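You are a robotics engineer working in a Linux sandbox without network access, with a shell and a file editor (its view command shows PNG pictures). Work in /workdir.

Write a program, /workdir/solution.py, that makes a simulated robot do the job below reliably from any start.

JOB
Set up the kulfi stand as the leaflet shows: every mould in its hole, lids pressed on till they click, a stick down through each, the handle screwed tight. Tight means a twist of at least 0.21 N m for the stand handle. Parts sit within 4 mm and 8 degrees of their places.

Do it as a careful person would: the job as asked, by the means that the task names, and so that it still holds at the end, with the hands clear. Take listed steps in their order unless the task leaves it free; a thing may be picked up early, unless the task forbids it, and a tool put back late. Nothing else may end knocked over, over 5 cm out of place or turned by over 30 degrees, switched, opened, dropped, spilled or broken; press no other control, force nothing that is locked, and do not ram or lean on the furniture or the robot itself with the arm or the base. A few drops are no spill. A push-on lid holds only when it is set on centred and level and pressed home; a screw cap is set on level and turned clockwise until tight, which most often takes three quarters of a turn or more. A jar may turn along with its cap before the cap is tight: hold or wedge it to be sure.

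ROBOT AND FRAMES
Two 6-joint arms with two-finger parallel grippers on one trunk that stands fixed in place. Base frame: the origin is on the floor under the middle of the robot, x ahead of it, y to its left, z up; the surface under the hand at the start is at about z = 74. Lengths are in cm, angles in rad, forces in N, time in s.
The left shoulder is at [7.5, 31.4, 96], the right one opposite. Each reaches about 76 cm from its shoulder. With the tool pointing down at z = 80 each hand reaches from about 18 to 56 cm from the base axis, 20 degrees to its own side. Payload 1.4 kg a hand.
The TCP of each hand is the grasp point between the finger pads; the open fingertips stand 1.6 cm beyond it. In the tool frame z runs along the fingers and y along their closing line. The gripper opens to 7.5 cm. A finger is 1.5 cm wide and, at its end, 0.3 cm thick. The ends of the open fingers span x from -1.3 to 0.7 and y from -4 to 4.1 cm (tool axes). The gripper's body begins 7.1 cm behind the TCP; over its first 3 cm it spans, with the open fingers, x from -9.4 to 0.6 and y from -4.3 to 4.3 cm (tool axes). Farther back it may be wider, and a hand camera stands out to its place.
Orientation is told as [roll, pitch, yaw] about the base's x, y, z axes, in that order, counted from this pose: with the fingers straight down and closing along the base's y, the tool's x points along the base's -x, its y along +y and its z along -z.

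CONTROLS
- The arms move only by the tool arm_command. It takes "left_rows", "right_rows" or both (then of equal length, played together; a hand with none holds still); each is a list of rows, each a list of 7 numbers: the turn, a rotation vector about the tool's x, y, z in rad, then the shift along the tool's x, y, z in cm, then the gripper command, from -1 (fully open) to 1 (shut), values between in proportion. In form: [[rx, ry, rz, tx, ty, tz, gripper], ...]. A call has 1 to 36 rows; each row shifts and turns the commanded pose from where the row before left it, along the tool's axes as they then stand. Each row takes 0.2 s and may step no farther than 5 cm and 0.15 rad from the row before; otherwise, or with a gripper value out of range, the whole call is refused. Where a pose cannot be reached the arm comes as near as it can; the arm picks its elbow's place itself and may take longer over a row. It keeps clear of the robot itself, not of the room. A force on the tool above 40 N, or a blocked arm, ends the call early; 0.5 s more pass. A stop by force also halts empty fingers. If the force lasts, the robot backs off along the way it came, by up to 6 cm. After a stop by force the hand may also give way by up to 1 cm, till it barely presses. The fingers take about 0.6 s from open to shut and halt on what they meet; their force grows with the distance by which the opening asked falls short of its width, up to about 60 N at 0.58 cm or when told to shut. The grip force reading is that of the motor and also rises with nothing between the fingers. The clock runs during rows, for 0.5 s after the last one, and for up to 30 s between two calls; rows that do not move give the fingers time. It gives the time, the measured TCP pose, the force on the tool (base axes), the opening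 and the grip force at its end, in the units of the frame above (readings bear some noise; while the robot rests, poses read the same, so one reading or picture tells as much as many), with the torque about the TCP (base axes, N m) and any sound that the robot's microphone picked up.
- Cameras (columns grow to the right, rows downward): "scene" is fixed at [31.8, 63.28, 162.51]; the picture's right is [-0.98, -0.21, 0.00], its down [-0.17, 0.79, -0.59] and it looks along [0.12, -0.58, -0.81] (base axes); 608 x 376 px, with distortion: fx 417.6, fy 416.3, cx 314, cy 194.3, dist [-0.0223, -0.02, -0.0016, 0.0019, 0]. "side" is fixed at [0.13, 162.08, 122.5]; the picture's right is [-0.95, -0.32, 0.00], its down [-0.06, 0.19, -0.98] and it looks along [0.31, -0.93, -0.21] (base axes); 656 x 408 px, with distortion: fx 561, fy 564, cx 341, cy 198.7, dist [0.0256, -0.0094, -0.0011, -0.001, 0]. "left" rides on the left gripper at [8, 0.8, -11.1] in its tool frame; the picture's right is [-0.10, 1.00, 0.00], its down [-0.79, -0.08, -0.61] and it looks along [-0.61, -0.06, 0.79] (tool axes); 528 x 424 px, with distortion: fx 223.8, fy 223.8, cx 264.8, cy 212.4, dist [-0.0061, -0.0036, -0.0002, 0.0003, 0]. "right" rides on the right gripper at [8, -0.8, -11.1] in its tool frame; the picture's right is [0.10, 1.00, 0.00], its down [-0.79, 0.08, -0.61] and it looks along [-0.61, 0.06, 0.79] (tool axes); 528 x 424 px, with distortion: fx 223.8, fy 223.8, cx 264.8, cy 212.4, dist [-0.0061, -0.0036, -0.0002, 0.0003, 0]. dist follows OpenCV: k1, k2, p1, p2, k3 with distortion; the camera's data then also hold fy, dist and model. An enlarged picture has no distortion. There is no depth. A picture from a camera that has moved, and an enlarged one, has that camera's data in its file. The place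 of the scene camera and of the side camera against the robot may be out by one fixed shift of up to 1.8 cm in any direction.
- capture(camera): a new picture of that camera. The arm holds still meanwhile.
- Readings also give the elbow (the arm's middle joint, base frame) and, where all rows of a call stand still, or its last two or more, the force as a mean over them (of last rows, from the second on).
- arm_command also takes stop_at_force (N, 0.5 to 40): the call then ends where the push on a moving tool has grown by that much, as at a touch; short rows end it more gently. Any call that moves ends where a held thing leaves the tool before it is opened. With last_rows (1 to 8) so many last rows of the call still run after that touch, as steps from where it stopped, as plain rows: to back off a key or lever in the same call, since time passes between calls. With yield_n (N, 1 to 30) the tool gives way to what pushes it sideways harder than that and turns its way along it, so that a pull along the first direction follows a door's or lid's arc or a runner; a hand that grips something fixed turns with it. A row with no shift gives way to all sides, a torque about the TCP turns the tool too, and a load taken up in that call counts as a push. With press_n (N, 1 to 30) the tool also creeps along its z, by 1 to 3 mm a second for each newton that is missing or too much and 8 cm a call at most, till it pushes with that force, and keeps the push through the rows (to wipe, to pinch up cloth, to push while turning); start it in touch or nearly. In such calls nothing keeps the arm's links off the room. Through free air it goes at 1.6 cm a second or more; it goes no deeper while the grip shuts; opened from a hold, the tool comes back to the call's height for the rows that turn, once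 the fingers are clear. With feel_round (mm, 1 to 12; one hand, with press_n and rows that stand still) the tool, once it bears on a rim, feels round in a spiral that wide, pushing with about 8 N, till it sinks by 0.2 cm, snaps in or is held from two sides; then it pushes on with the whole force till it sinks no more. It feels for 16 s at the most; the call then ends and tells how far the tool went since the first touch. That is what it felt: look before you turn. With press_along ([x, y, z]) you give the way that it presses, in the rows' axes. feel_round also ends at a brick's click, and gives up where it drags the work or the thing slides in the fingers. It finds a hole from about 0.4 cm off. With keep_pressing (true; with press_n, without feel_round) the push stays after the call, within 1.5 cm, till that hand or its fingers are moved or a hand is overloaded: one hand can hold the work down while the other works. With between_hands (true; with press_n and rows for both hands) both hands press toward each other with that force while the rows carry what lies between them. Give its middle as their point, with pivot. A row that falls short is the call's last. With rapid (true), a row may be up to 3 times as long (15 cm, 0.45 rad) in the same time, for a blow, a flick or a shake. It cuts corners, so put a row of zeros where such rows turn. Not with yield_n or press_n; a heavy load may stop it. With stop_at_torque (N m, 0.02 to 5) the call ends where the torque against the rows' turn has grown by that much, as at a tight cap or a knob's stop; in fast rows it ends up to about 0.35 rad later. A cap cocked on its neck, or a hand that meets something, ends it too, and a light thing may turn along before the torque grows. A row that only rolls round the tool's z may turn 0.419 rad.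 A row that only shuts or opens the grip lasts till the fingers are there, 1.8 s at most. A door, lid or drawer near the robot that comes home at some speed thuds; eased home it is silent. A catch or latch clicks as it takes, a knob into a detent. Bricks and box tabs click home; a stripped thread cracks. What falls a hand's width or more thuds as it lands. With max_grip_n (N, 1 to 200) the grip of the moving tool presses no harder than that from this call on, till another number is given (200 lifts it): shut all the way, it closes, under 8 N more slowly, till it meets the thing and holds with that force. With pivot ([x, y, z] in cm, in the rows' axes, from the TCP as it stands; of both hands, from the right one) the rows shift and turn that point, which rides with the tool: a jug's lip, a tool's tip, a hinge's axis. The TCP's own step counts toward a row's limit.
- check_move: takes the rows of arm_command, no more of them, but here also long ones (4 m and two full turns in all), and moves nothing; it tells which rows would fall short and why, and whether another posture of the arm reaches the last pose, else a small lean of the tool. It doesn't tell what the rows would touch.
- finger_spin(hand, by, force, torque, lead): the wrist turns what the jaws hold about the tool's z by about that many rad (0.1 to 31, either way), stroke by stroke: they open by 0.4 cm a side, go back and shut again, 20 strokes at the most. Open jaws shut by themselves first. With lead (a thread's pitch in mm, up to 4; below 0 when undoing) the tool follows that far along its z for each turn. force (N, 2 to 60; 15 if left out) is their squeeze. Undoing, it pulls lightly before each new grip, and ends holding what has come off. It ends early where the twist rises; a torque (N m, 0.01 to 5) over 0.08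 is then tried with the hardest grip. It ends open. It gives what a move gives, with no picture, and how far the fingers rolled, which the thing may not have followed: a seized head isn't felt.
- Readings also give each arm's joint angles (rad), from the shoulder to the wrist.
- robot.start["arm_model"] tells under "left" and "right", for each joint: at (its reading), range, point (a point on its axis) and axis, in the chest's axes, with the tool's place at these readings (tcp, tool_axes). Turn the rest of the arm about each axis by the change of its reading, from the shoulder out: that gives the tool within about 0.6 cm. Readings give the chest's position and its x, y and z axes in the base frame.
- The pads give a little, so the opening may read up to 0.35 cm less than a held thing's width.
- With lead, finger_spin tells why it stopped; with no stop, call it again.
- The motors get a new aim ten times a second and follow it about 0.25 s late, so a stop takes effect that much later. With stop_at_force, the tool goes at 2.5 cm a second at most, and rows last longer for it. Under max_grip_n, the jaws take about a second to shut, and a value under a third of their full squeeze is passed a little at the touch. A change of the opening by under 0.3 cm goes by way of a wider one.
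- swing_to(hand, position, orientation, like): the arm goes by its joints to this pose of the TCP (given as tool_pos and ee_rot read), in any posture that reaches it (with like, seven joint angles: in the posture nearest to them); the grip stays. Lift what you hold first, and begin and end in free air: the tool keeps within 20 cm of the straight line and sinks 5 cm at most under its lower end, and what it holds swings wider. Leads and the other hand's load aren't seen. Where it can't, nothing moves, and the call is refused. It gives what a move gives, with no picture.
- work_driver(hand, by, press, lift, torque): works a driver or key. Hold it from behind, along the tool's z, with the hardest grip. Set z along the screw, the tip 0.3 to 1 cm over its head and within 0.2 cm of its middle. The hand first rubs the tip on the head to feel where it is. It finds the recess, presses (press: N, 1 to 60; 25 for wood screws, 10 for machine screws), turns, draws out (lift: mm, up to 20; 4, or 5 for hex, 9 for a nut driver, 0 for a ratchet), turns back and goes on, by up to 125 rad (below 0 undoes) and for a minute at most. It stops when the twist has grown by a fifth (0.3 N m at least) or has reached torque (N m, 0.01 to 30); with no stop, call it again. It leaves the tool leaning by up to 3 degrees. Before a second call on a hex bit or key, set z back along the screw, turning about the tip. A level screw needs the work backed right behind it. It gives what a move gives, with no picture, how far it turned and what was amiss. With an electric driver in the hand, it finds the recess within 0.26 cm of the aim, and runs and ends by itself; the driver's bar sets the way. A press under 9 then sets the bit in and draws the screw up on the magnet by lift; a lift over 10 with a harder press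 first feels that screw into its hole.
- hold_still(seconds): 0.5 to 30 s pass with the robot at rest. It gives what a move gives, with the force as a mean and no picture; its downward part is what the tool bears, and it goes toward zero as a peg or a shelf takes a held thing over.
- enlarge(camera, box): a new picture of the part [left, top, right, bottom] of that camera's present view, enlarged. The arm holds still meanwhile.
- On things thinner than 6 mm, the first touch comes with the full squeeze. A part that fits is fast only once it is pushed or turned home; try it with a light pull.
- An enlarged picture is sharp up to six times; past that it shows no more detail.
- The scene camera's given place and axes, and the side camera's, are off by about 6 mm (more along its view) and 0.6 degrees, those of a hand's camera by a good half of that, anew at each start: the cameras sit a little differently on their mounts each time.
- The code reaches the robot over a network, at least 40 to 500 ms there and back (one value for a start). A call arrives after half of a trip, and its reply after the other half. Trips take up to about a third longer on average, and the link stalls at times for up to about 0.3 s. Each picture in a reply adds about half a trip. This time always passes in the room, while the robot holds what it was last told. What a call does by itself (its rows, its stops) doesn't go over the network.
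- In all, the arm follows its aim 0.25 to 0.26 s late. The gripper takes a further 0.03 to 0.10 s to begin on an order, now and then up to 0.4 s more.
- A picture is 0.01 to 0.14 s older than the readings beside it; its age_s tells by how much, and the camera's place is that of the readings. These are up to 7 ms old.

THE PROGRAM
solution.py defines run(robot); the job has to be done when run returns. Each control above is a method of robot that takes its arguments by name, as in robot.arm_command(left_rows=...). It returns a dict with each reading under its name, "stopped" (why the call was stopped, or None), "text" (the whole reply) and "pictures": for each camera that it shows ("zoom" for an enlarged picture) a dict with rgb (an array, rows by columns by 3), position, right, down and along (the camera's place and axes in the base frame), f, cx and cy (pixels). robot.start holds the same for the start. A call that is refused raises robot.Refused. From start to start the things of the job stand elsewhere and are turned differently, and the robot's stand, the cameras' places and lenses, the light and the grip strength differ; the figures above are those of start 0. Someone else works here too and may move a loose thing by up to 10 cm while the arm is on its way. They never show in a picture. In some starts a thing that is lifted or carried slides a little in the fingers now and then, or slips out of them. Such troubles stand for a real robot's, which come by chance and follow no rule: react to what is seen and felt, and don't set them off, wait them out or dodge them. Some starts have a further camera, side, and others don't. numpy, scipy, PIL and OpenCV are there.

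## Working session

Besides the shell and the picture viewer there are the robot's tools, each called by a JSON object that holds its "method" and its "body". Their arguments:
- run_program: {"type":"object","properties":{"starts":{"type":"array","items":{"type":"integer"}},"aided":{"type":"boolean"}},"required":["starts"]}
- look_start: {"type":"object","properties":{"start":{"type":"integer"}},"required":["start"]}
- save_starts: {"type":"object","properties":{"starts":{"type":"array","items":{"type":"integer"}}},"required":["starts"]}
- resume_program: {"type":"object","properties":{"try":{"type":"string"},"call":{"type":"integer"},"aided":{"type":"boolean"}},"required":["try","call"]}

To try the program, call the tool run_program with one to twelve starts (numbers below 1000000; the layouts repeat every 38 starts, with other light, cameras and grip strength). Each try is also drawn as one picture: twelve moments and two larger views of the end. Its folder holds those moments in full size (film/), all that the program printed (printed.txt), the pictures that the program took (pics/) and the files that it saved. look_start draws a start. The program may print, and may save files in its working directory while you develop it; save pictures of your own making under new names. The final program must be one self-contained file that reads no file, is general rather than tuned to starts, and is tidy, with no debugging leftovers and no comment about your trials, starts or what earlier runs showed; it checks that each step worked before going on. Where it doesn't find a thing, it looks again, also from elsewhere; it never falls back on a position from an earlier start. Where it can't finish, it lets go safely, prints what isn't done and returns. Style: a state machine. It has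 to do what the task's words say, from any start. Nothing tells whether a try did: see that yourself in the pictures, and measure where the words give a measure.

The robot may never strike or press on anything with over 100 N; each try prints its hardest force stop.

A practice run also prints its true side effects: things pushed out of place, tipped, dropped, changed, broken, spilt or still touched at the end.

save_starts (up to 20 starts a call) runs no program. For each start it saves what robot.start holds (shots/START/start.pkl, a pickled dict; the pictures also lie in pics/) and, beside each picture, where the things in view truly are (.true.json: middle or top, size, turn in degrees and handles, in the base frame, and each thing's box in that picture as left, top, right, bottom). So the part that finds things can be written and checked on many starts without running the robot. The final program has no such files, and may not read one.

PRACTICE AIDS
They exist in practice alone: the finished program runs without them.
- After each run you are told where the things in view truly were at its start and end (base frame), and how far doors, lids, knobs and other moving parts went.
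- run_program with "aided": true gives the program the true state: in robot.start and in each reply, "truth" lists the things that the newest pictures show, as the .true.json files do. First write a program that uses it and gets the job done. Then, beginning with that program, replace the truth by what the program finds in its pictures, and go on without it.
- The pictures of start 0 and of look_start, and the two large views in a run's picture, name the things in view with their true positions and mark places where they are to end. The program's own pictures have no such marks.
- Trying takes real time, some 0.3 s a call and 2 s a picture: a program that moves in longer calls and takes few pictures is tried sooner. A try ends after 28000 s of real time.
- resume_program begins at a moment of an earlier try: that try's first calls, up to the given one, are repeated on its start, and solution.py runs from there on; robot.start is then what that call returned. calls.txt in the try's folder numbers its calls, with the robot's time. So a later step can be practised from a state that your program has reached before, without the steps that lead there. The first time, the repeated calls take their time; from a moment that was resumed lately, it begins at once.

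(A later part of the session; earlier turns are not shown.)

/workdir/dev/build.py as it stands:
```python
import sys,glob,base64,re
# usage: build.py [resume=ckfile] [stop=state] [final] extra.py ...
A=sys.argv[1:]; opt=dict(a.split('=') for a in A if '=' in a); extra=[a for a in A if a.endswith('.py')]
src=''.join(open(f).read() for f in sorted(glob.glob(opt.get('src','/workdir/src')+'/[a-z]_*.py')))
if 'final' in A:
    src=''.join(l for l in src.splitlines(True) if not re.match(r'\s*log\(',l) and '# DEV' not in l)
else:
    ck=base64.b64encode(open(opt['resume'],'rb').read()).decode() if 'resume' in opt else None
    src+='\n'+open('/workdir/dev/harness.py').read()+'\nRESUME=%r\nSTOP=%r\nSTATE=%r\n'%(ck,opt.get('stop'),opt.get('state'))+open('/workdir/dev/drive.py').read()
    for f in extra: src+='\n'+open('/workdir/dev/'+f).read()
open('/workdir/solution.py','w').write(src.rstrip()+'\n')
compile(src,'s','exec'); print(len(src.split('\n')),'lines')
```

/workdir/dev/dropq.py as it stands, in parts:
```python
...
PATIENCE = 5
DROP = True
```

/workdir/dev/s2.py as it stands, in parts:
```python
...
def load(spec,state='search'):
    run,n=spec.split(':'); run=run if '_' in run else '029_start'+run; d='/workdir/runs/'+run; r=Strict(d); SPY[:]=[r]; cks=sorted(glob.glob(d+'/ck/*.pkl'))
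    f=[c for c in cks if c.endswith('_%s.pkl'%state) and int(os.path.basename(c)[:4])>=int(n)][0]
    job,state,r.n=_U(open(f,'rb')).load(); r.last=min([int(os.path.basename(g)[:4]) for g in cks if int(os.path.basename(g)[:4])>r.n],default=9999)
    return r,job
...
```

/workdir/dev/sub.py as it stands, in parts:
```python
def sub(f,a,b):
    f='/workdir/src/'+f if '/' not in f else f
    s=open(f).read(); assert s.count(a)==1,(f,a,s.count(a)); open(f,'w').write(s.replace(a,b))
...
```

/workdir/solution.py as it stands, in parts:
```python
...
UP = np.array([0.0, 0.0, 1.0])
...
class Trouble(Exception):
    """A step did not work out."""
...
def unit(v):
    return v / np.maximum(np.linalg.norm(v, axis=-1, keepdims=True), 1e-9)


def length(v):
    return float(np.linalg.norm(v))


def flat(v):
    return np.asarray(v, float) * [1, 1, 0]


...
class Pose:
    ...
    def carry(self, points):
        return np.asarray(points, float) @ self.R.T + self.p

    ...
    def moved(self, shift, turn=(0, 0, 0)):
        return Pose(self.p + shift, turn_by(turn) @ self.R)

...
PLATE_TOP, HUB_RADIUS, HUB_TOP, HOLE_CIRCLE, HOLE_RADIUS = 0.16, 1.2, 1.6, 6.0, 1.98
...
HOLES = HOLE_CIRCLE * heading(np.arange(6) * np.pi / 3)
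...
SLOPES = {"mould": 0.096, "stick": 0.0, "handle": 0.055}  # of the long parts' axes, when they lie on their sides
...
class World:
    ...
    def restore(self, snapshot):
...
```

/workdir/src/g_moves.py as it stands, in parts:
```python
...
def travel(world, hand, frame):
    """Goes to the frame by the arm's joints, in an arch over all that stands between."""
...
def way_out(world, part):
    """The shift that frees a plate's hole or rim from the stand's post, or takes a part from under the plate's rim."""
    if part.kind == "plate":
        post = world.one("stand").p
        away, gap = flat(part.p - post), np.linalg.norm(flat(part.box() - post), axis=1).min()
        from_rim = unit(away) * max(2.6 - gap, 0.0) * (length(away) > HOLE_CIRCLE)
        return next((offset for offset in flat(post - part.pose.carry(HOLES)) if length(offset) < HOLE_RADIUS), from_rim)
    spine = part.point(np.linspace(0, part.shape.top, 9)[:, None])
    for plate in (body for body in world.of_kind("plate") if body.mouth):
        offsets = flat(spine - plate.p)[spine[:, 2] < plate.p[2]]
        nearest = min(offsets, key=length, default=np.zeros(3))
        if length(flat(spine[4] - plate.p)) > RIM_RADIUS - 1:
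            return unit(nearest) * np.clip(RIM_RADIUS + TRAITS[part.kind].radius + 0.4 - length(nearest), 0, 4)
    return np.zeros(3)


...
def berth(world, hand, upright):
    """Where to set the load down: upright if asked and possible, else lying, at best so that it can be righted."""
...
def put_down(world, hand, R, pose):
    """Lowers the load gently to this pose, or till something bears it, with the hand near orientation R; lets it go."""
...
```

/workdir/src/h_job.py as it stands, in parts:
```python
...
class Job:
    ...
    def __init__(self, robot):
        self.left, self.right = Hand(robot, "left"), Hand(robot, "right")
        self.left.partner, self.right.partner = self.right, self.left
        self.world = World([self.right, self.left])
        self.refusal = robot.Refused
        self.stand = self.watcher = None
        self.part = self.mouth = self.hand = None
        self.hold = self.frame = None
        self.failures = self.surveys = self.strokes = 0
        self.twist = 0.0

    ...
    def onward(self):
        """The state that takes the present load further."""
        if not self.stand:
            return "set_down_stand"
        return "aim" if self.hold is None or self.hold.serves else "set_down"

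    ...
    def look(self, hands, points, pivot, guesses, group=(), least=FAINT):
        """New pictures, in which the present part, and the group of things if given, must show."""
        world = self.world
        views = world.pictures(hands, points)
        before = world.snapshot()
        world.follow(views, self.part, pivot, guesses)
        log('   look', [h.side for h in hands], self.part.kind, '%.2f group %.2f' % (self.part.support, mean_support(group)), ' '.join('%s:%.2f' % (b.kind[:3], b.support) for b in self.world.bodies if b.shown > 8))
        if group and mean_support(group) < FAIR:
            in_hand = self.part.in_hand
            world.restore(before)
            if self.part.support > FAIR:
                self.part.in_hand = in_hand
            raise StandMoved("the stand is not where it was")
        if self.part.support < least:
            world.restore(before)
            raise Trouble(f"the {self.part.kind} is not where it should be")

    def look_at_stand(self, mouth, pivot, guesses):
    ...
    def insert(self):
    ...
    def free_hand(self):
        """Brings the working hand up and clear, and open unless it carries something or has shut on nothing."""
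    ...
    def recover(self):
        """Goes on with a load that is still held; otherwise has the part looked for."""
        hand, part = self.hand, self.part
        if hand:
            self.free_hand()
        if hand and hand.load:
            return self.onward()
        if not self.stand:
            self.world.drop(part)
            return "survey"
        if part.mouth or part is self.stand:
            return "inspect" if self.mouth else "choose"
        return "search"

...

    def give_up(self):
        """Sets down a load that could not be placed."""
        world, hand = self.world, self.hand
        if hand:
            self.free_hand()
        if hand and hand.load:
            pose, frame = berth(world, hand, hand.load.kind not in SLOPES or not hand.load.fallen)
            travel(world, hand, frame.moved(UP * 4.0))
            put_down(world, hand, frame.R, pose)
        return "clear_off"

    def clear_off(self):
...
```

```bash
cd /workdir; cat src/a_basics.py src/d_hand.py
```

```text
"""Sets up the kulfi stand: plate, moulds, lids, sticks, handle.

The outlines of the parts are fitted to the hand cameras' pictures. The same fit
finds how far each arm truly is from its readings. A state machine goes through
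the leaflet's steps and checks each before the next. Lengths in cm, angles in rad.
"""
from collections import namedtuple
from itertools import chain, islice, product

import cv2
import numpy as np
from scipy.spatial import ConvexHull
from scipy.spatial.distance import cdist
from scipy.spatial.transform import Rotation

UP = np.array([0.0, 0.0, 1.0])
TOOL_DOWN = np.diag([-1.0, 1.0, -1.0])
TABLE, NEAR_EDGE, FAR_EDGE = 74.0, 28.0, 61.0
UPRIGHT = 0.03  # the most that a part may lean as it is put in


class Trouble(Exception):
    """A step did not work out."""


class StandMoved(Trouble):
    """The stand does not show where it was."""


class Slip(Trouble):
    """A load has left the fingers."""


# ---------------------------------------------------------------- geometry

def unit(v):
    return v / np.maximum(np.linalg.norm(v, axis=-1, keepdims=True), 1e-9)


def length(v):
    return float(np.linalg.norm(v))


def flat(v):
    return np.asarray(v, float) * [1, 1, 0]


def at_height(point, z):
    return np.array([point[0], point[1], z])


def heading(angle):
    return np.stack([np.cos(angle), np.sin(angle), 0 * angle], -1)


def bearing(v):
    return float(np.arctan2(v[1], v[0]))


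def turn_by(vector):
    return cv2.Rodrigues(np.asarray(vector, float))[0]


def turn_of(matrix):
    return Rotation.from_matrix(matrix).as_rotvec()


def turn_onto(a, b):
    """The shortest turn that takes direction a to direction b."""
    axis = np.cross(a, b)
    return turn_by(unit(axis) * np.arctan2(length(axis), np.dot(a, b)))


def grid(*axes):
    return np.stack(np.meshgrid(*axes, indexing="ij"), -1).reshape(-1, len(axes))


class Pose:
    def __init__(self, p=(0, 0, 0), R=None):
        self.p = np.array(p, float)
        self.R = np.eye(3) if R is None else np.array(R, float)

    def __matmul__(self, other):
        return Pose(self.p + self.R @ other.p, self.R @ other.R)

    def inverse(self):
        return Pose(-self.R.T @ self.p, self.R.T)

    def carry(self, points):
        return np.asarray(points, float) @ self.R.T + self.p

    def local(self, points):
        return (np.asarray(points, float) - self.p) @ self.R

    def moved(self, shift, turn=(0, 0, 0)):
        return Pose(self.p + shift, turn_by(turn) @ self.R)

    def turned(self, turn, pivot):
        R = turn_by(turn)
        return Pose(pivot + R @ (self.p - pivot), R @ self.R)

    def gap_to(self, other):
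        return np.r_[other.p - self.p, turn_of(other.R @ self.R.T)]

    @property
    def axis(self):
        return self.R[:, 2]

    @property
    def tilt(self):
        return float(np.arccos(np.clip(self.R[2, 2], -1, 1)))


# ---------------------------------------------------------------- arms

class Hand:
    """One arm. Its frame lies between the fingertips, with the tool's axes.

    errors: joint zeros (6), sag (3), foot shift (3) and lean (2), camera shift (3) and
    turn (3), and a remainder (6) that holds only near the present pose.
    """
    JOINTS = [0, 1, 3, 4, 5, 6]
    STIFFNESS = np.array([80.0, 78.0, 85.0, 13.0, 10.0, 10.0])
    DOUBT = np.r_[0.008, 0.012, 0.008, 0.05, 0.025, 0.04, [0.012] * 3, 1.2, 0.7, 0.5, [0.012] * 2,
                  [0.35] * 3, [0.006] * 3, [0.06] * 3, [0.0025] * 3]

    def __init__(self, robot, side):
        self.robot, self.side, self.partner = robot, side, None
        start = robot.start
        model = start["arm_model"][side]
        chest = Pose(start["chest position"], np.array(start["chest axes"]).T)
        self.q0 = np.array(model["at"])[self.JOINTS]
        self.limits = np.array(model["range"])[self.JOINTS]
        self.hinges = chest.carry(np.array(model["point"])[self.JOINTS])
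        self.axes = unit(np.array(model["axis"])[self.JOINTS] @ chest.R.T)
        self.tool0 = chest @ Pose(model["tcp"], Rotation.from_matrix(np.array(model["tool_axes"]).T).as_matrix())
        self.foot = self.hinges[0]
        self.errors, self.slot = np.zeros(len(self.DOUBT)), None
        self.q, self.load, self.grasp, self.opening, self.travelled = self.q0, None, None, OPEN, 0.0
        self.note(start)
        self.command, self.lead, self.held_width, self.sounds = self.reading, np.zeros(6), 0.0, []
        self.lens = View(start["pictures"][side], self)
        self.mount = self.reading.inverse() @ self.lens.pose
        self.tips = self.mount.inverse() @ Pose(UP * 1.6)

    # -- kinematics

    def forward(self, q):
        """The tool's pose as the motors would read it, and its change with each joint."""
        link, axes, hinges = Pose(), [], []
        for axis, hinge, angle in zip(self.axes, self.hinges, q - self.q0):
            axes.append(link.R @ axis)
            hinges.append(link.carry(hinge))
            link = link @ Pose().turned(axis * angle, hinge)
        tool = link @ self.tool0
        return tool, np.r_[np.cross(axes, tool.p - np.array(hinges)).T, np.array(axes).T]

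    def camera(self, q=None):
        """The camera's true pose, and its change with each of the errors."""
        q, e = self.q if q is None else q, self.errors
        levers = self.forward(q)[1][2, 1:4] / 30
        tool, joints = self.forward(q + e[:6] + np.r_[0, e[6:9] * levers, 0, 0])
        tool = tool.turned(np.r_[e[12:14], 0], self.foot).moved(e[9:12])
        camera = (tool @ Pose(e[14:17], turn_by(e[17:20])) @ self.mount).moved(e[20:23], e[23:26])

        def turns(axes, pivot):
            return np.r_[np.cross(axes.T, camera.p - pivot).T, axes]

        joints = turns(joints[3:], tool.p) + np.r_[joints[:3], np.zeros((3, 6))]
        return camera, np.c_[joints, joints[:, 1:4] * levers, np.eye(6)[:, :3], turns(np.eye(3)[:, :2], self.foot),
                             np.r_[tool.R, np.zeros((3, 3))], turns(tool.R, tool.p), np.eye(6)]

    def frame(self, q=None):
        return self.camera(q)[0] @ self.tips

    def solve(self, goal, pose_at, q=None):
        """Joint angles at which pose_at gives the goal, and what is left over."""
        q = (self.q if q is None else q).copy()
        scale = np.r_[1, 1, 1, 20, 20, 20]
        for _ in range(40):
            gap = pose_at(q).gap_to(goal) * scale
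            if length(gap) < 0.004:
                break
            J = self.forward(q)[1] * scale[:, None]
            step = np.linalg.solve(J.T @ J + 0.1 * np.eye(6), J.T @ gap)
            q += step * min(1.0, 0.3 / np.abs(step).max())
        return q, length(gap)

    def joints_for(self, frame, spare=0.0):
        """Joint angles that put the fingertips at this frame; None if the arm has not so much room to spare."""
        seed = np.array([(bearing(frame.p - self.foot)) * self.axes[0, 2], 0.6, 1.2, 1.0, np.pi / 2, 0.0])
        q, left_over = self.solve(frame, self.frame, seed)
        low, high = self.limits.T.copy()
        low[1:3] = -0.6, 0.4 + spare
        return q if left_over < 0.05 and np.all((q > low + spare) & (q < high - spare)) else None

    def reaches(self, *frames, spare=0.1):
        return all(self.joints_for(frame, spare) is not None for frame in frames)

    def within_reach(self, frame):
        """The frame, leaning out by as much more as the arm needs to get there."""
        side = np.cross(unit(flat(frame.p - self.foot)), UP)
        leaning = (frame.moved(0.0, side * angle) for angle in np.radians([0, 2, 5, 9, 14, 20, -5, -10]))
        return next(filter(self.reaches, leaning), frame)

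    def stance(self, point, pitch, turn=0.0):
        """Fingertips at a point, leaning out by pitch, turned from the arm's own heading by turn."""
        azimuth = bearing(np.asarray(point) - self.foot) + turn
        return Pose(point, turn_by(UP * azimuth) @ turn_by([0, -pitch, 0]) @ TOOL_DOWN)

    def bodies(self):
        frame = self.frame()
        return [Body("palm", frame)] + [
            Body(name, frame @ Pose([0, side * self.width / 2, 0])) for name, side in (("finger-", -1), ("finger+", 1))]

    # -- readings

    def note(self, reply):
        turn = Rotation.from_euler("xyz", reply[self.side + "_ee_rot"]).as_matrix()
        self.q = np.array(reply[self.side + "_joint angles"])[self.JOINTS]
        self.read(Pose(reply[self.side + "_tool_pos"], turn @ TOOL_DOWN))
        self.width = reply[self.side + "_gripper_width"]
        self.force = np.array(reply[self.side + "_contact_force"])
        self.torque = np.array(reply[self.side + "_ft_torque"])
        self.reply = reply  # DEV

    def read(self, tool):
        self.reading = tool
        self.q = self.solve(tool, lambda q: self.forward(q)[0])[0]
        if self.load:
            self.load.pose = self.frame() @ self.load.in_hand

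    def picture(self, points=None, most=6.0):
        """A picture; with points, enlarged to the part that shows them."""
        if points is None:
            picture = self.robot.capture(camera=self.side)["pictures"][self.side]
        else:
            self.lens.pose = self.camera()[0]
            uv, size = self.lens.pixels(np.asarray(points)), self.lens.size
            half = size / 2 * np.clip((np.ptp(uv, axis=0) / size).max(), 1 / most, 1.0)
            middle = np.clip((uv.min(0) + uv.max(0)) / 2, half, size - half)
            box = [int(v) for v in np.r_[np.ceil(middle - half), np.floor(middle + half)]]
            picture = self.robot.enlarge(camera=self.side, box=box)["pictures"]["zoom"]
        view = View(picture, self)
        drift = self.mount.gap_to(self.reading.inverse() @ view.pose) / 2
        self.mount = self.mount.moved(drift[:3], drift[3:])
        self.read(view.pose @ self.mount.inverse())
        return view

    # -- motion

    def rows_to(self, tools, step, turn, pause):
        """Rows along straight lines through these poses, each with the pose that it ends at."""
        here = self.command
        for tool, stride in zip(tools, np.broadcast_to(step, len(tools))):
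            gap = here.gap_to(tool)
            count = int(max(np.ceil(length(gap[:3]) / stride), np.ceil(length(gap[3:]) / turn), 1))
            self.travelled += length(gap[:3]) + 20 * length(gap[3:])
            for _ in range(count):
                row = np.r_[gap[3:] @ here.R, gap[:3] @ here.R] / count
                here = here.moved(gap[:3] / count, gap[3:] / count)
                yield row, here
            yield from [(np.zeros(6), here)] * pause

    def play(self, tools, step=3.0, turn=0.12, pause=0, rest=0, **options):
        """Commands the tool through these poses, as the motors read them."""
        grip = float(np.clip(1 - 2 * self.opening / OPEN, -1, 1))
        plan = list(self.rows_to(tools, step, turn, pause))
        plan += [(np.zeros(6), plan[-1][1] if plan else self.command)] * rest
        for first in range(0, len(plan), 36):
            rows, poses = zip(*plan[first:first + 36])
            rows = [[*map(float, row), grip] for row in rows]
            reply = self.robot.arm_command(**{self.side + "_rows": rows}, **options)
            cut_short = reply["stopped"] or "out of reach" in reply["text"]
            self.take_in(reply, None if cut_short or "press_n" in options else poses[-1])
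            if cut_short:
                break
        return reply

    def take_in(self, reply, command=None):
        self.note(reply)
        self.partner.note(reply)
        self.command = command or self.reading
        self.sounds += [line for line in reply["text"].splitlines() if line.startswith("heard")]
        if self.load and self.width < 0.9 * self.held_width - 0.2:
            log('   SLIP', self.load.kind, self.load.p, self.width, self.held_width)
            raise Slip(f"the {self.load.kind} slipped out of the {self.side} hand")

    def astray(self):
        """In free air: whether the robot's aim has parted from the sum of the rows, as after a row that fell short."""
        gap = self.command.gap_to(self.reading)
        return length(gap[:3]) > 1.0 or length(gap[3:]) > 0.035

    def joints(self, frame):
        q = self.joints_for(frame)
        if q is None:
            raise Trouble(f"the {self.side} hand cannot reach {frame.p.round(1)}")
        return q

    def tool_at(self, q):
        return self.forward(q + self.lead)[0]

    def go(self, *frames, **options):
        return self.play([self.tool_at(self.joints(frame)) for frame in frames], **options)

    def settle(self, frame, via=()):
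        """Leads the soft joints until the hand is at the frame; gives how far off it still is."""
        q = self.joints(frame)
        way = [self.joints(corner) for corner in via]
        for _ in range(7):
            self.play([self.tool_at(corner) for corner in (*way, q)], step=1.0)
            way, miss = [], frame.p - self.frame().p
            log('     settle', miss, self.lead * 1000)
            if length(miss[:2]) < 0.12 and abs(miss[2]) < 0.15 or length(miss) > 1.0:
                break
            self.lead = np.clip(self.lead + 0.65 * (q - self.q), -0.04, 0.04)
        return length(miss)

    def creep(self, frames):
        """Goes to these frames one by one, leading the soft joints by what they fell short of the last."""
        for frame in frames:
            q = self.joints(frame)
            self.play([self.tool_at(q)], step=0.7)
            log('     creep', self.frame().p - frame.p, self.lead * 1000, self.force)
            self.lead = np.clip(self.lead + 0.65 * (q - self.q), -0.04, 0.04)

    def lower(self, frame, height, within):
        """Brings the load's foot down to this height over where the frame has it, and in line with that.

        The joints' friction changes side at every reversal, so the hand is only steered while it sinks.
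        """
        foot, rises = self.load.in_hand.p, 0
        for moves in range(20):
            miss, askew = self.load.p - frame.carry(foot), not moves and self.load.pose.tilt > UPRIGHT
            log('     lower', miss, self.lead * 1000)
            aims = self.solve(self.command, lambda q: self.forward(q)[0])[0]
            self.lead = np.clip(aims - 0.65 * self.q - 0.35 * self.joints(frame.moved(UP * miss[2])), -0.05, 0.05)
            if miss[2] > height + 0.1:
                self.go(frame.moved(UP * min(miss[2] - 0.28, 0.8 + 0.2 * miss[2])), step=0.7)
            elif (askew or length(miss[:2]) > within) and rises < 2:
                self.go(frame.moved(UP * (height + 1.5)), frame.moved(UP * (height + 0.6)), step=0.7, pause=1)
                rises += 1
            else:
                return
        raise Trouble(f"the {self.load.kind} does not come down")

    def roll(self, angle, pace, **options):
        """Turns the wrist alone; clockwise from above while the fingers point down."""
        halves = [self.command @ Pose(R=turn_by(UP * angle * share)) for share in (0.5, 1.0)]
        return self.play(halves, turn=pace, **options)

    def press(self, q, newtons):
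        """Aims past the joint angles q by just what the soft joints need to push straight down."""
        levers = self.forward(q)[1][2] / 100
        self.play([self.forward(q - newtons * levers / self.STIFFNESS)[0]], step=0.6, turn=0.04, rest=1)

    def grip(self, opening, force=None):
        self.opening = opening
        self.play([], rest=2, **({"max_grip_n": force} if force else {}))
```

```bash
cd /workdir; cp -r src /tmp/src_041; cat > /tmp/ed.py <<'EOF'
import sys; sys.path.insert(0,'/workdir/dev')
from sub import sub
J='/workdir/src/h_job.py'; G='/workdir/src/g_moves.py'
sub(J,"self.failures = self.surveys = self.strokes = 0","self.failures = self.misses = self.surveys = self.strokes = 0")
sub(J,'''        if self.part.support < least:
            world.restore(before)
            raise Trouble(f"the {self.part.kind} is not where it should be")
''','''        self.misses = self.misses + 1 if self.part.support < least else 0
        if self.misses:
            world.restore(before)
            raise Trouble(f"the {self.part.kind} is not where it should be")
''')
sub(J,'''        if hand and hand.load:
            return self.onward()
''','''        if hand and hand.load:
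            return "unload" if self.stand and self.misses > 1 else self.onward()
''')
sub(J,'''    def give_up(self):
        """Sets down a load that could not be placed."""
        world, hand = self.world, self.hand
        if hand:
            self.free_hand()
        if hand and hand.load:
            pose, frame = berth(world, hand, hand.load.kind not in SLOPES or not hand.load.fallen)
            travel(world, hand, frame.moved(UP * 4.0))
            put_down(world, hand, frame.R, pose)
        return "clear_off"
''','''    def unload(self):
        """Sets down a load whose seat in the fingers is in doubt, so that it can be taken anew."""
        world, hand = self.world, self.hand
        pose, frame = berth(world, hand, hand.load.kind not in SLOPES or not hand.load.fallen)
        travel(world, hand, frame.moved(UP * 4.0))
        put_down(world, hand, frame.R, pose)
        return "search"

    def give_up(self):
        if self.hand:
            self.free_hand()
        if self.hand and self.hand.load:
            self.unload()
        return "clear_off"
''')
sub(G,'''        from_rim = unit(away) * max(2.6 - gap, 0.0) * (length(away) > HOLE_CIRCLE)
        return next((offset for offset in flat(post - part.pose.carry(HOLES)) if length(offset) < HOLE_RADIUS), from_rim)
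''','''        from_rim = unit(away) * max(2.6 - gap, 0.0) * (length(away) > HOLE_CIRCLE)
        to_post = flat(post - part.pose.carry(HOLES))
        return next((shift for shift in to_post if length(shift) < HOLE_RADIUS), from_rim)
''')
EOF
python /tmp/ed.py; cat dev/drive.py dev/dropq.py; python dev/build.py dropq.py resume=runs/039_start34/ck/0055_choose.pkl; sed -i 's/^DROP = True/DROP = False/' solution.py
```

```text
def run(robot):
    import traceback, io, base64
    robot = Spy(robot); SPY.append(robot)
    if RESUME:
        job, state, robot.n = _U(io.BytesIO(base64.b64decode(RESUME))).load(); state = STATE or state
    else:
        job, state = Job(robot), 'survey'
    try:
        while state != 'done' and state != STOP:
            checkpoint(job, state)
            state = job.step(state) if hasattr(job, 'step') else getattr(job, state)()
        checkpoint(job, state)
    except Exception:
        log(traceback.format_exc()); print(traceback.format_exc()[-600:])

# practice only: the plate is let fall on the way, to exercise the recovery states
D = {}
_travel = travel
def travel(world, hand, frame):
    if not D:
        D['rng'] = np.random.default_rng(int(abs(hand.robot.start['left_tool_pos'][0]) * 1000) + 11)
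    if hand.load and D.get('state') == 'aim' and D['job'].failures == 0 and hand.load.kind == 'plate' and DROP:
        D['arm'] = hand
    _travel(world, hand, frame)
def _arm_command(s, **k):
    call = Spy.__getattr__(s, 'arm_command'); hand = D.pop('arm', None) if D else None
    if not hand: return call(**k)
    key = hand.side + '_rows'; rows = k[key]; n = int(D["rng"].integers(int(0.55 * len(rows)), len(rows) - 1))
    g = 1 - 2 * min(GRASPS[hand.load.kind].width + 1.5, 7.5) / OPEN
    call(**{key: rows[:n] + [r[:6] + [g] for r in rows[n:n + 1]]})
    r = call(**{key: [[0.0] * 6 + [1.0]] * 3}); log('DEV DROP', hand.load.kind, n, len(rows))
    return dict(r, stopped='dev drop')
Spy.arm_command = _arm_command
_step = Job.step
def step(self, state):
    if D: D['state'] = state; D['job'] = self
    if state == 'choose' and self.due() == 'mould':
        print('PLATE SEATED'); return 'done'
    return _step(self, state)
Job.step = step
PATIENCE = 5
DROP = True
2108 lines
```

{"method": "resume_program", "body": {"try": "039_start34", "call": 55, "aided": true}}

```text
start 34: the program ran to its end; ended at 175 s after 43 calls; force stops 0; side effects: none; picture: runs/042_start34/film.png
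truly, at the start (base frame, cm): kulfi stand middle [51.6, 6.9, 78.1], turned -86.0 degrees; holder plate middle [50.4, -26.3, 76.0], turned -74.0 degrees; kulfi mould middle [34.9, 39.4, 79.6], turned -87.0 degrees; kulfi mould middle [35.3, 31.2, 79.6], turned -87.0 degrees; kulfi mould middle [35.8, 23.0, 79.6], turned -87.0 degrees; kulfi mould middle [43.4, 39.8, 79.6], turned -87.0 degrees; kulfi mould middle [43.8, 31.6, 79.6], turned -87.0 degrees; kulfi mould middle [44.2, 23.4, 79.6], turned -87.0 degrees; bamboo stick middle [52.6, 42.2, 81.7], turned -87.0 degrees; bamboo stick middle [53.2, 38.1, 81.7], turned -87.0 degrees; bamboo stick middle [53.2, 34.1, 81.7], turned -87.0 degrees; bamboo stick middle [53.4, 30.1, 81.7], turned -87.0 degrees; bamboo stick middle [53.4, 26.0, 81.7], turned -87.0 degrees; bamboo stick middle [53.6, 22.3, 81.7], turned -87.0 degrees; mould lid middle [32.4, -9.1, 76.2], turned -88.0 degrees; mould lid middle [32.6, -16.9, 76.2], turned -88.0 degrees
truly, at the end (base frame, cm): kulfi stand middle [36.9, 5.9, 78.1], turned -87.0 degrees; holder plate middle [37.0, 5.9, 80.0], turned -24.0 degrees; kulfi mould middle [34.9, 39.4, 79.6], turned -87.0 degrees; kulfi mould middle [35.3, 31.2, 79.6], turned -87.0 degrees; kulfi mould middle [35.8, 23.0, 79.6], turned -87.0 degrees; kulfi mould middle [43.4, 39.8, 79.6], turned -87.0 degrees; kulfi mould middle [43.8, 31.6, 79.6], turned -87.0 degrees; kulfi mould middle [44.2, 23.4, 79.6], turned -87.0 degrees; bamboo stick middle [52.6, 42.2, 81.7], turned -87.0 degrees; bamboo stick middle [53.2, 38.1, 81.7], turned -87.0 degrees; bamboo stick middle [53.2, 34.1, 81.7], turned -87.0 degrees; bamboo stick middle [53.4, 30.1, 81.7], turned -87.0 degrees; bamboo stick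 middle [53.4, 26.0, 81.7], turned -87.0 degrees; bamboo stick middle [53.6, 22.3, 81.7], turned -87.0 degrees; mould lid middle [32.4, -9.1, 76.2], turned -88.0 degrees; mould lid middle [32.6, -16.9, 76.2], turned -88.0 degrees
PLATE SEATED
```

```bash
cd /workdir; cat runs/042_start34/printed.txt; grep -E "STATE|TROUBLE|found|seated|look|aim" runs/042_start34/log.txt | cut -c1-140
```

```text
PLATE SEATED
  55    0.0 == STATE choose
  55    0.0 == STATE pick
  57  135.8    look ['right'] plate 0.84 group 0.00 lid:0.78 lid:0.75 wid:0.91 sta:0.59 han:0.66 nar:0.91 mou:0.54 mou:0.56 mou:0.56 mou:0.7
  79  156.5 == STATE aim
  82  158.4    look ['right', 'left'] plate 0.39 group 0.58 lid:0.84 lid:0.82 lid:0.72 lid:0.52 lid:0.77 lid:0.73 wid:0.92 sta:0.58 han:0.90
  82  158.4    aim plate [-0.31 -0.25  1.26] tilt 4.5 in hand [-0.11  0.17  0.77]
  85  162.3    look ['right', 'left'] plate 0.78 group 0.84 lid:0.83 lid:0.88 lid:0.70 lid:0.67 lid:0.77 wid:0.94 sta:0.84 han:0.88 nar:0.80
  85  162.3    aim plate [-0.23 -0.07  0.82] tilt 5.9 in hand [0.08 0.2  0.92]
  89  165.8    look ['right', 'left'] plate 0.86 group 0.87 lid:0.83 lid:0.86 lid:0.72 lid:0.65 lid:0.67 wid:0.94 sta:0.87 han:0.88 nar:0.79
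  89  165.8    aim plate [-0.11 -0.02  1.09] tilt 1.1 in hand [0.09 0.2  0.92]
  92  168.6 == STATE insert
  94  172.5 == STATE release
  96  175.1 == STATE inspect
  98  175.1    look ['right', 'left'] plate 0.84 group 0.82 lid:0.68 lid:0.89 lid:0.88 lid:0.88 wid:0.92 sta:0.49 han:0.76 nar:0.81 mou:0.30
  98  175.1 seated plate [0.04 0.03 0.06] miss 0.05 tilt 0.1 support 0.84
  98  175.1 == STATE choose
  98  175.1 == STATE done
```

```bash
cd /workdir; ls runs/040_start34/ck; head -3 runs/040_start34/calls.txt; tail -3 runs/040_start34/calls.txt; python dev/build.py dropq.py resume=runs/040_start34/ck/0089_aim.pkl state=unload; sed -i 's/^DROP = True/DROP = False/' solution.py; grep -n "^ *\(8[89]\|90\|3[345]\)\b" runs/040_start34/calls.txt | cut -c1-100
```

```text
0055_choose.pkl
0055_pick.pkl
0079_aim.pkl
0082_recover.pkl
0084_aim.pkl
0087_recover.pkl
0089_aim.pkl
0092_recover.pkl
0094_aim.pkl
0097_recover.pkl
0099_aim.pkl
0102_give_up.pkl
0114_clear_off.pkl
0118_done.pkl
0118_report.pkl
1 5.2 s arm_command
2 5.2 s capture
3 17.5 s arm_command
116 205.4 s arm_command
117 206.4 s arm_command
118 212.3 s arm_command
2108 lines
33:33 95.8 s arm_command
34:34 95.9 s enlarge
35:35 97.5 s arm_command
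88:88 167.2 s arm_command
89:89 168.1 s arm_command
90:90 170.0 s arm_command
```

{"method": "resume_program", "body": {"try": "040_start34", "call": 89, "aided": true}}

```text
start 34: the program ran to its end; ended at 265 s after 51 calls; force stops 0; side effects: none; picture: runs/043_start34/film.png
truly, at the start (base frame, cm): kulfi stand middle [51.6, 6.9, 78.1], turned -86.0 degrees; holder plate middle [50.4, -26.3, 76.0], turned -74.0 degrees; kulfi mould middle [34.9, 39.4, 79.6], turned -87.0 degrees; kulfi mould middle [35.3, 31.2, 79.6], turned -87.0 degrees; kulfi mould middle [35.8, 23.0, 79.6], turned -87.0 degrees; kulfi mould middle [43.4, 39.8, 79.6], turned -87.0 degrees; kulfi mould middle [43.8, 31.6, 79.6], turned -87.0 degrees; kulfi mould middle [44.2, 23.4, 79.6], turned -87.0 degrees; bamboo stick middle [52.6, 42.2, 81.7], turned -87.0 degrees; bamboo stick middle [53.2, 38.1, 81.7], turned -87.0 degrees; bamboo stick middle [53.2, 34.1, 81.7], turned -87.0 degrees; bamboo stick middle [53.4, 30.1, 81.7], turned -87.0 degrees; bamboo stick middle [53.4, 26.0, 81.7], turned -87.0 degrees; bamboo stick middle [53.6, 22.3, 81.7], turned -87.0 degrees; mould lid middle [32.4, -9.1, 76.2], turned -88.0 degrees; mould lid middle [32.6, -16.9, 76.2], turned -88.0 degrees
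truly, at the end (base frame, cm): kulfi stand middle [36.9, 5.9, 78.1], turned -87.0 degrees; holder plate middle [37.0, 5.9, 80.0], turned -21.0 degrees; kulfi mould middle [34.9, 39.4, 79.6], turned -87.0 degrees; kulfi mould middle [35.3, 31.2, 79.6], turned -87.0 degrees; kulfi mould middle [35.8, 23.0, 79.6], turned -87.0 degrees; kulfi mould middle [43.4, 39.8, 79.6], turned -87.0 degrees; kulfi mould middle [43.8, 31.6, 79.6], turned -87.0 degrees; kulfi mould middle [44.2, 23.4, 79.6], turned -87.0 degrees; bamboo stick middle [52.6, 42.2, 81.7], turned -87.0 degrees; bamboo stick middle [53.2, 38.1, 81.7], turned -87.0 degrees; bamboo stick middle [53.2, 34.1, 81.7], turned -87.0 degrees; bamboo stick middle [53.4, 30.1, 81.7], turned -87.0 degrees; bamboo stick middle [53.4, 26.0, 81.7], turned -87.0 degrees; bamboo stick middle [53.6, 22.3, 81.7], turned -87.0 degrees; mould lid middle [32.4, -9.1, 76.2], turned -88.0 degrees; mould lid middle [32.6, -16.9, 76.2], turned -88.0 degrees
PLATE SEATED
```

```bash
cd /workdir; grep -E "STATE|TROUBLE|found|seated|look|aim|down" runs/043_start34/log.txt | cut -c1-120; python dev/build.py final; python dev/lint.py; export OMP_NUM_THREADS=1; for s in 0 12 30; do (timeout 300 python dev/mock.py $s 2>&1 | tail -2) & done; wait
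```

```text
  89    0.0 == STATE unload
  91  173.4      down 3.2 [-0.49  0.09  2.94]
  92  174.4      down 2.7 [-0.36  0.13  2.41]
  93  175.3      down 2.2 [-0.45  0.13  1.94]
  94  176.3      down 1.7 [-0.45  0.17  1.54]
  95  177.3      down 1.2 [-0.4   0.18  1.43]
  96  178.2      down 0.7 [-0.32  0.24  1.33]
  97  179.2      down 0.2 [-0.19  0.21  0.98]
  98  180.1      down -0.3 [-0.08  0.19  0.58]
 100  182.7 == STATE search
 111  199.4 found plate 0.99 [ 48.89 -25.86  76.02] [-0. -0.  1.] 
 111  199.4 == STATE choose
 111  199.4 == STATE pick
 113  235.3    look ['right'] plate 0.98 group 0.00 lid:0.64 wid:0.93 han:0.68 pla:0.98
 117  241.4 == STATE aim
 120  245.9    look ['right', 'left'] plate 0.89 group 0.91 lid:0.85 lid:0.85 lid:0.66 lid:0.74 lid:0.66 wid:0.95 sta:0.
 120  245.9    aim plate [-0.27 -0.18  1.39] tilt 0.9 in hand [ 0.02 -0.03  0.5 ]
 123  247.2    look ['right', 'left'] plate 0.88 group 0.91 lid:0.84 lid:0.89 lid:0.66 lid:0.69 lid:0.68 wid:0.95 sta:0.
 123  247.2    aim plate [-0.11 -0.01  1.15] tilt 0.4 in hand [ 0.01 -0.03  0.5 ]
 134  258.8 == STATE insert
 136  262.6 == STATE release
 138  265.1 == STATE inspect
 140  265.1    look ['right', 'left'] plate 0.83 group 0.82 lid:0.68 lid:0.90 lid:0.88 lid:0.85 wid:0.93 sta:0.61 han:0.
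 140  265.1 seated plate [0.06 0.04 0.07] miss 0.07 tilt 0.1 support 0.83
 140  265.1 == STATE choose
 140  265.1 == STATE done
1969 lines
the stand is set up; the handle bore a twist of 0.50 N m
12 calls 554 pics 167 time 713 due None
the stand is set up; the handle bore a twist of 0.50 N m
0 calls 555 pics 167 time 717 due None
the stand is set up; the handle bore a twist of 0.50 N m
30 calls 554 pics 167 time 713 due None
```

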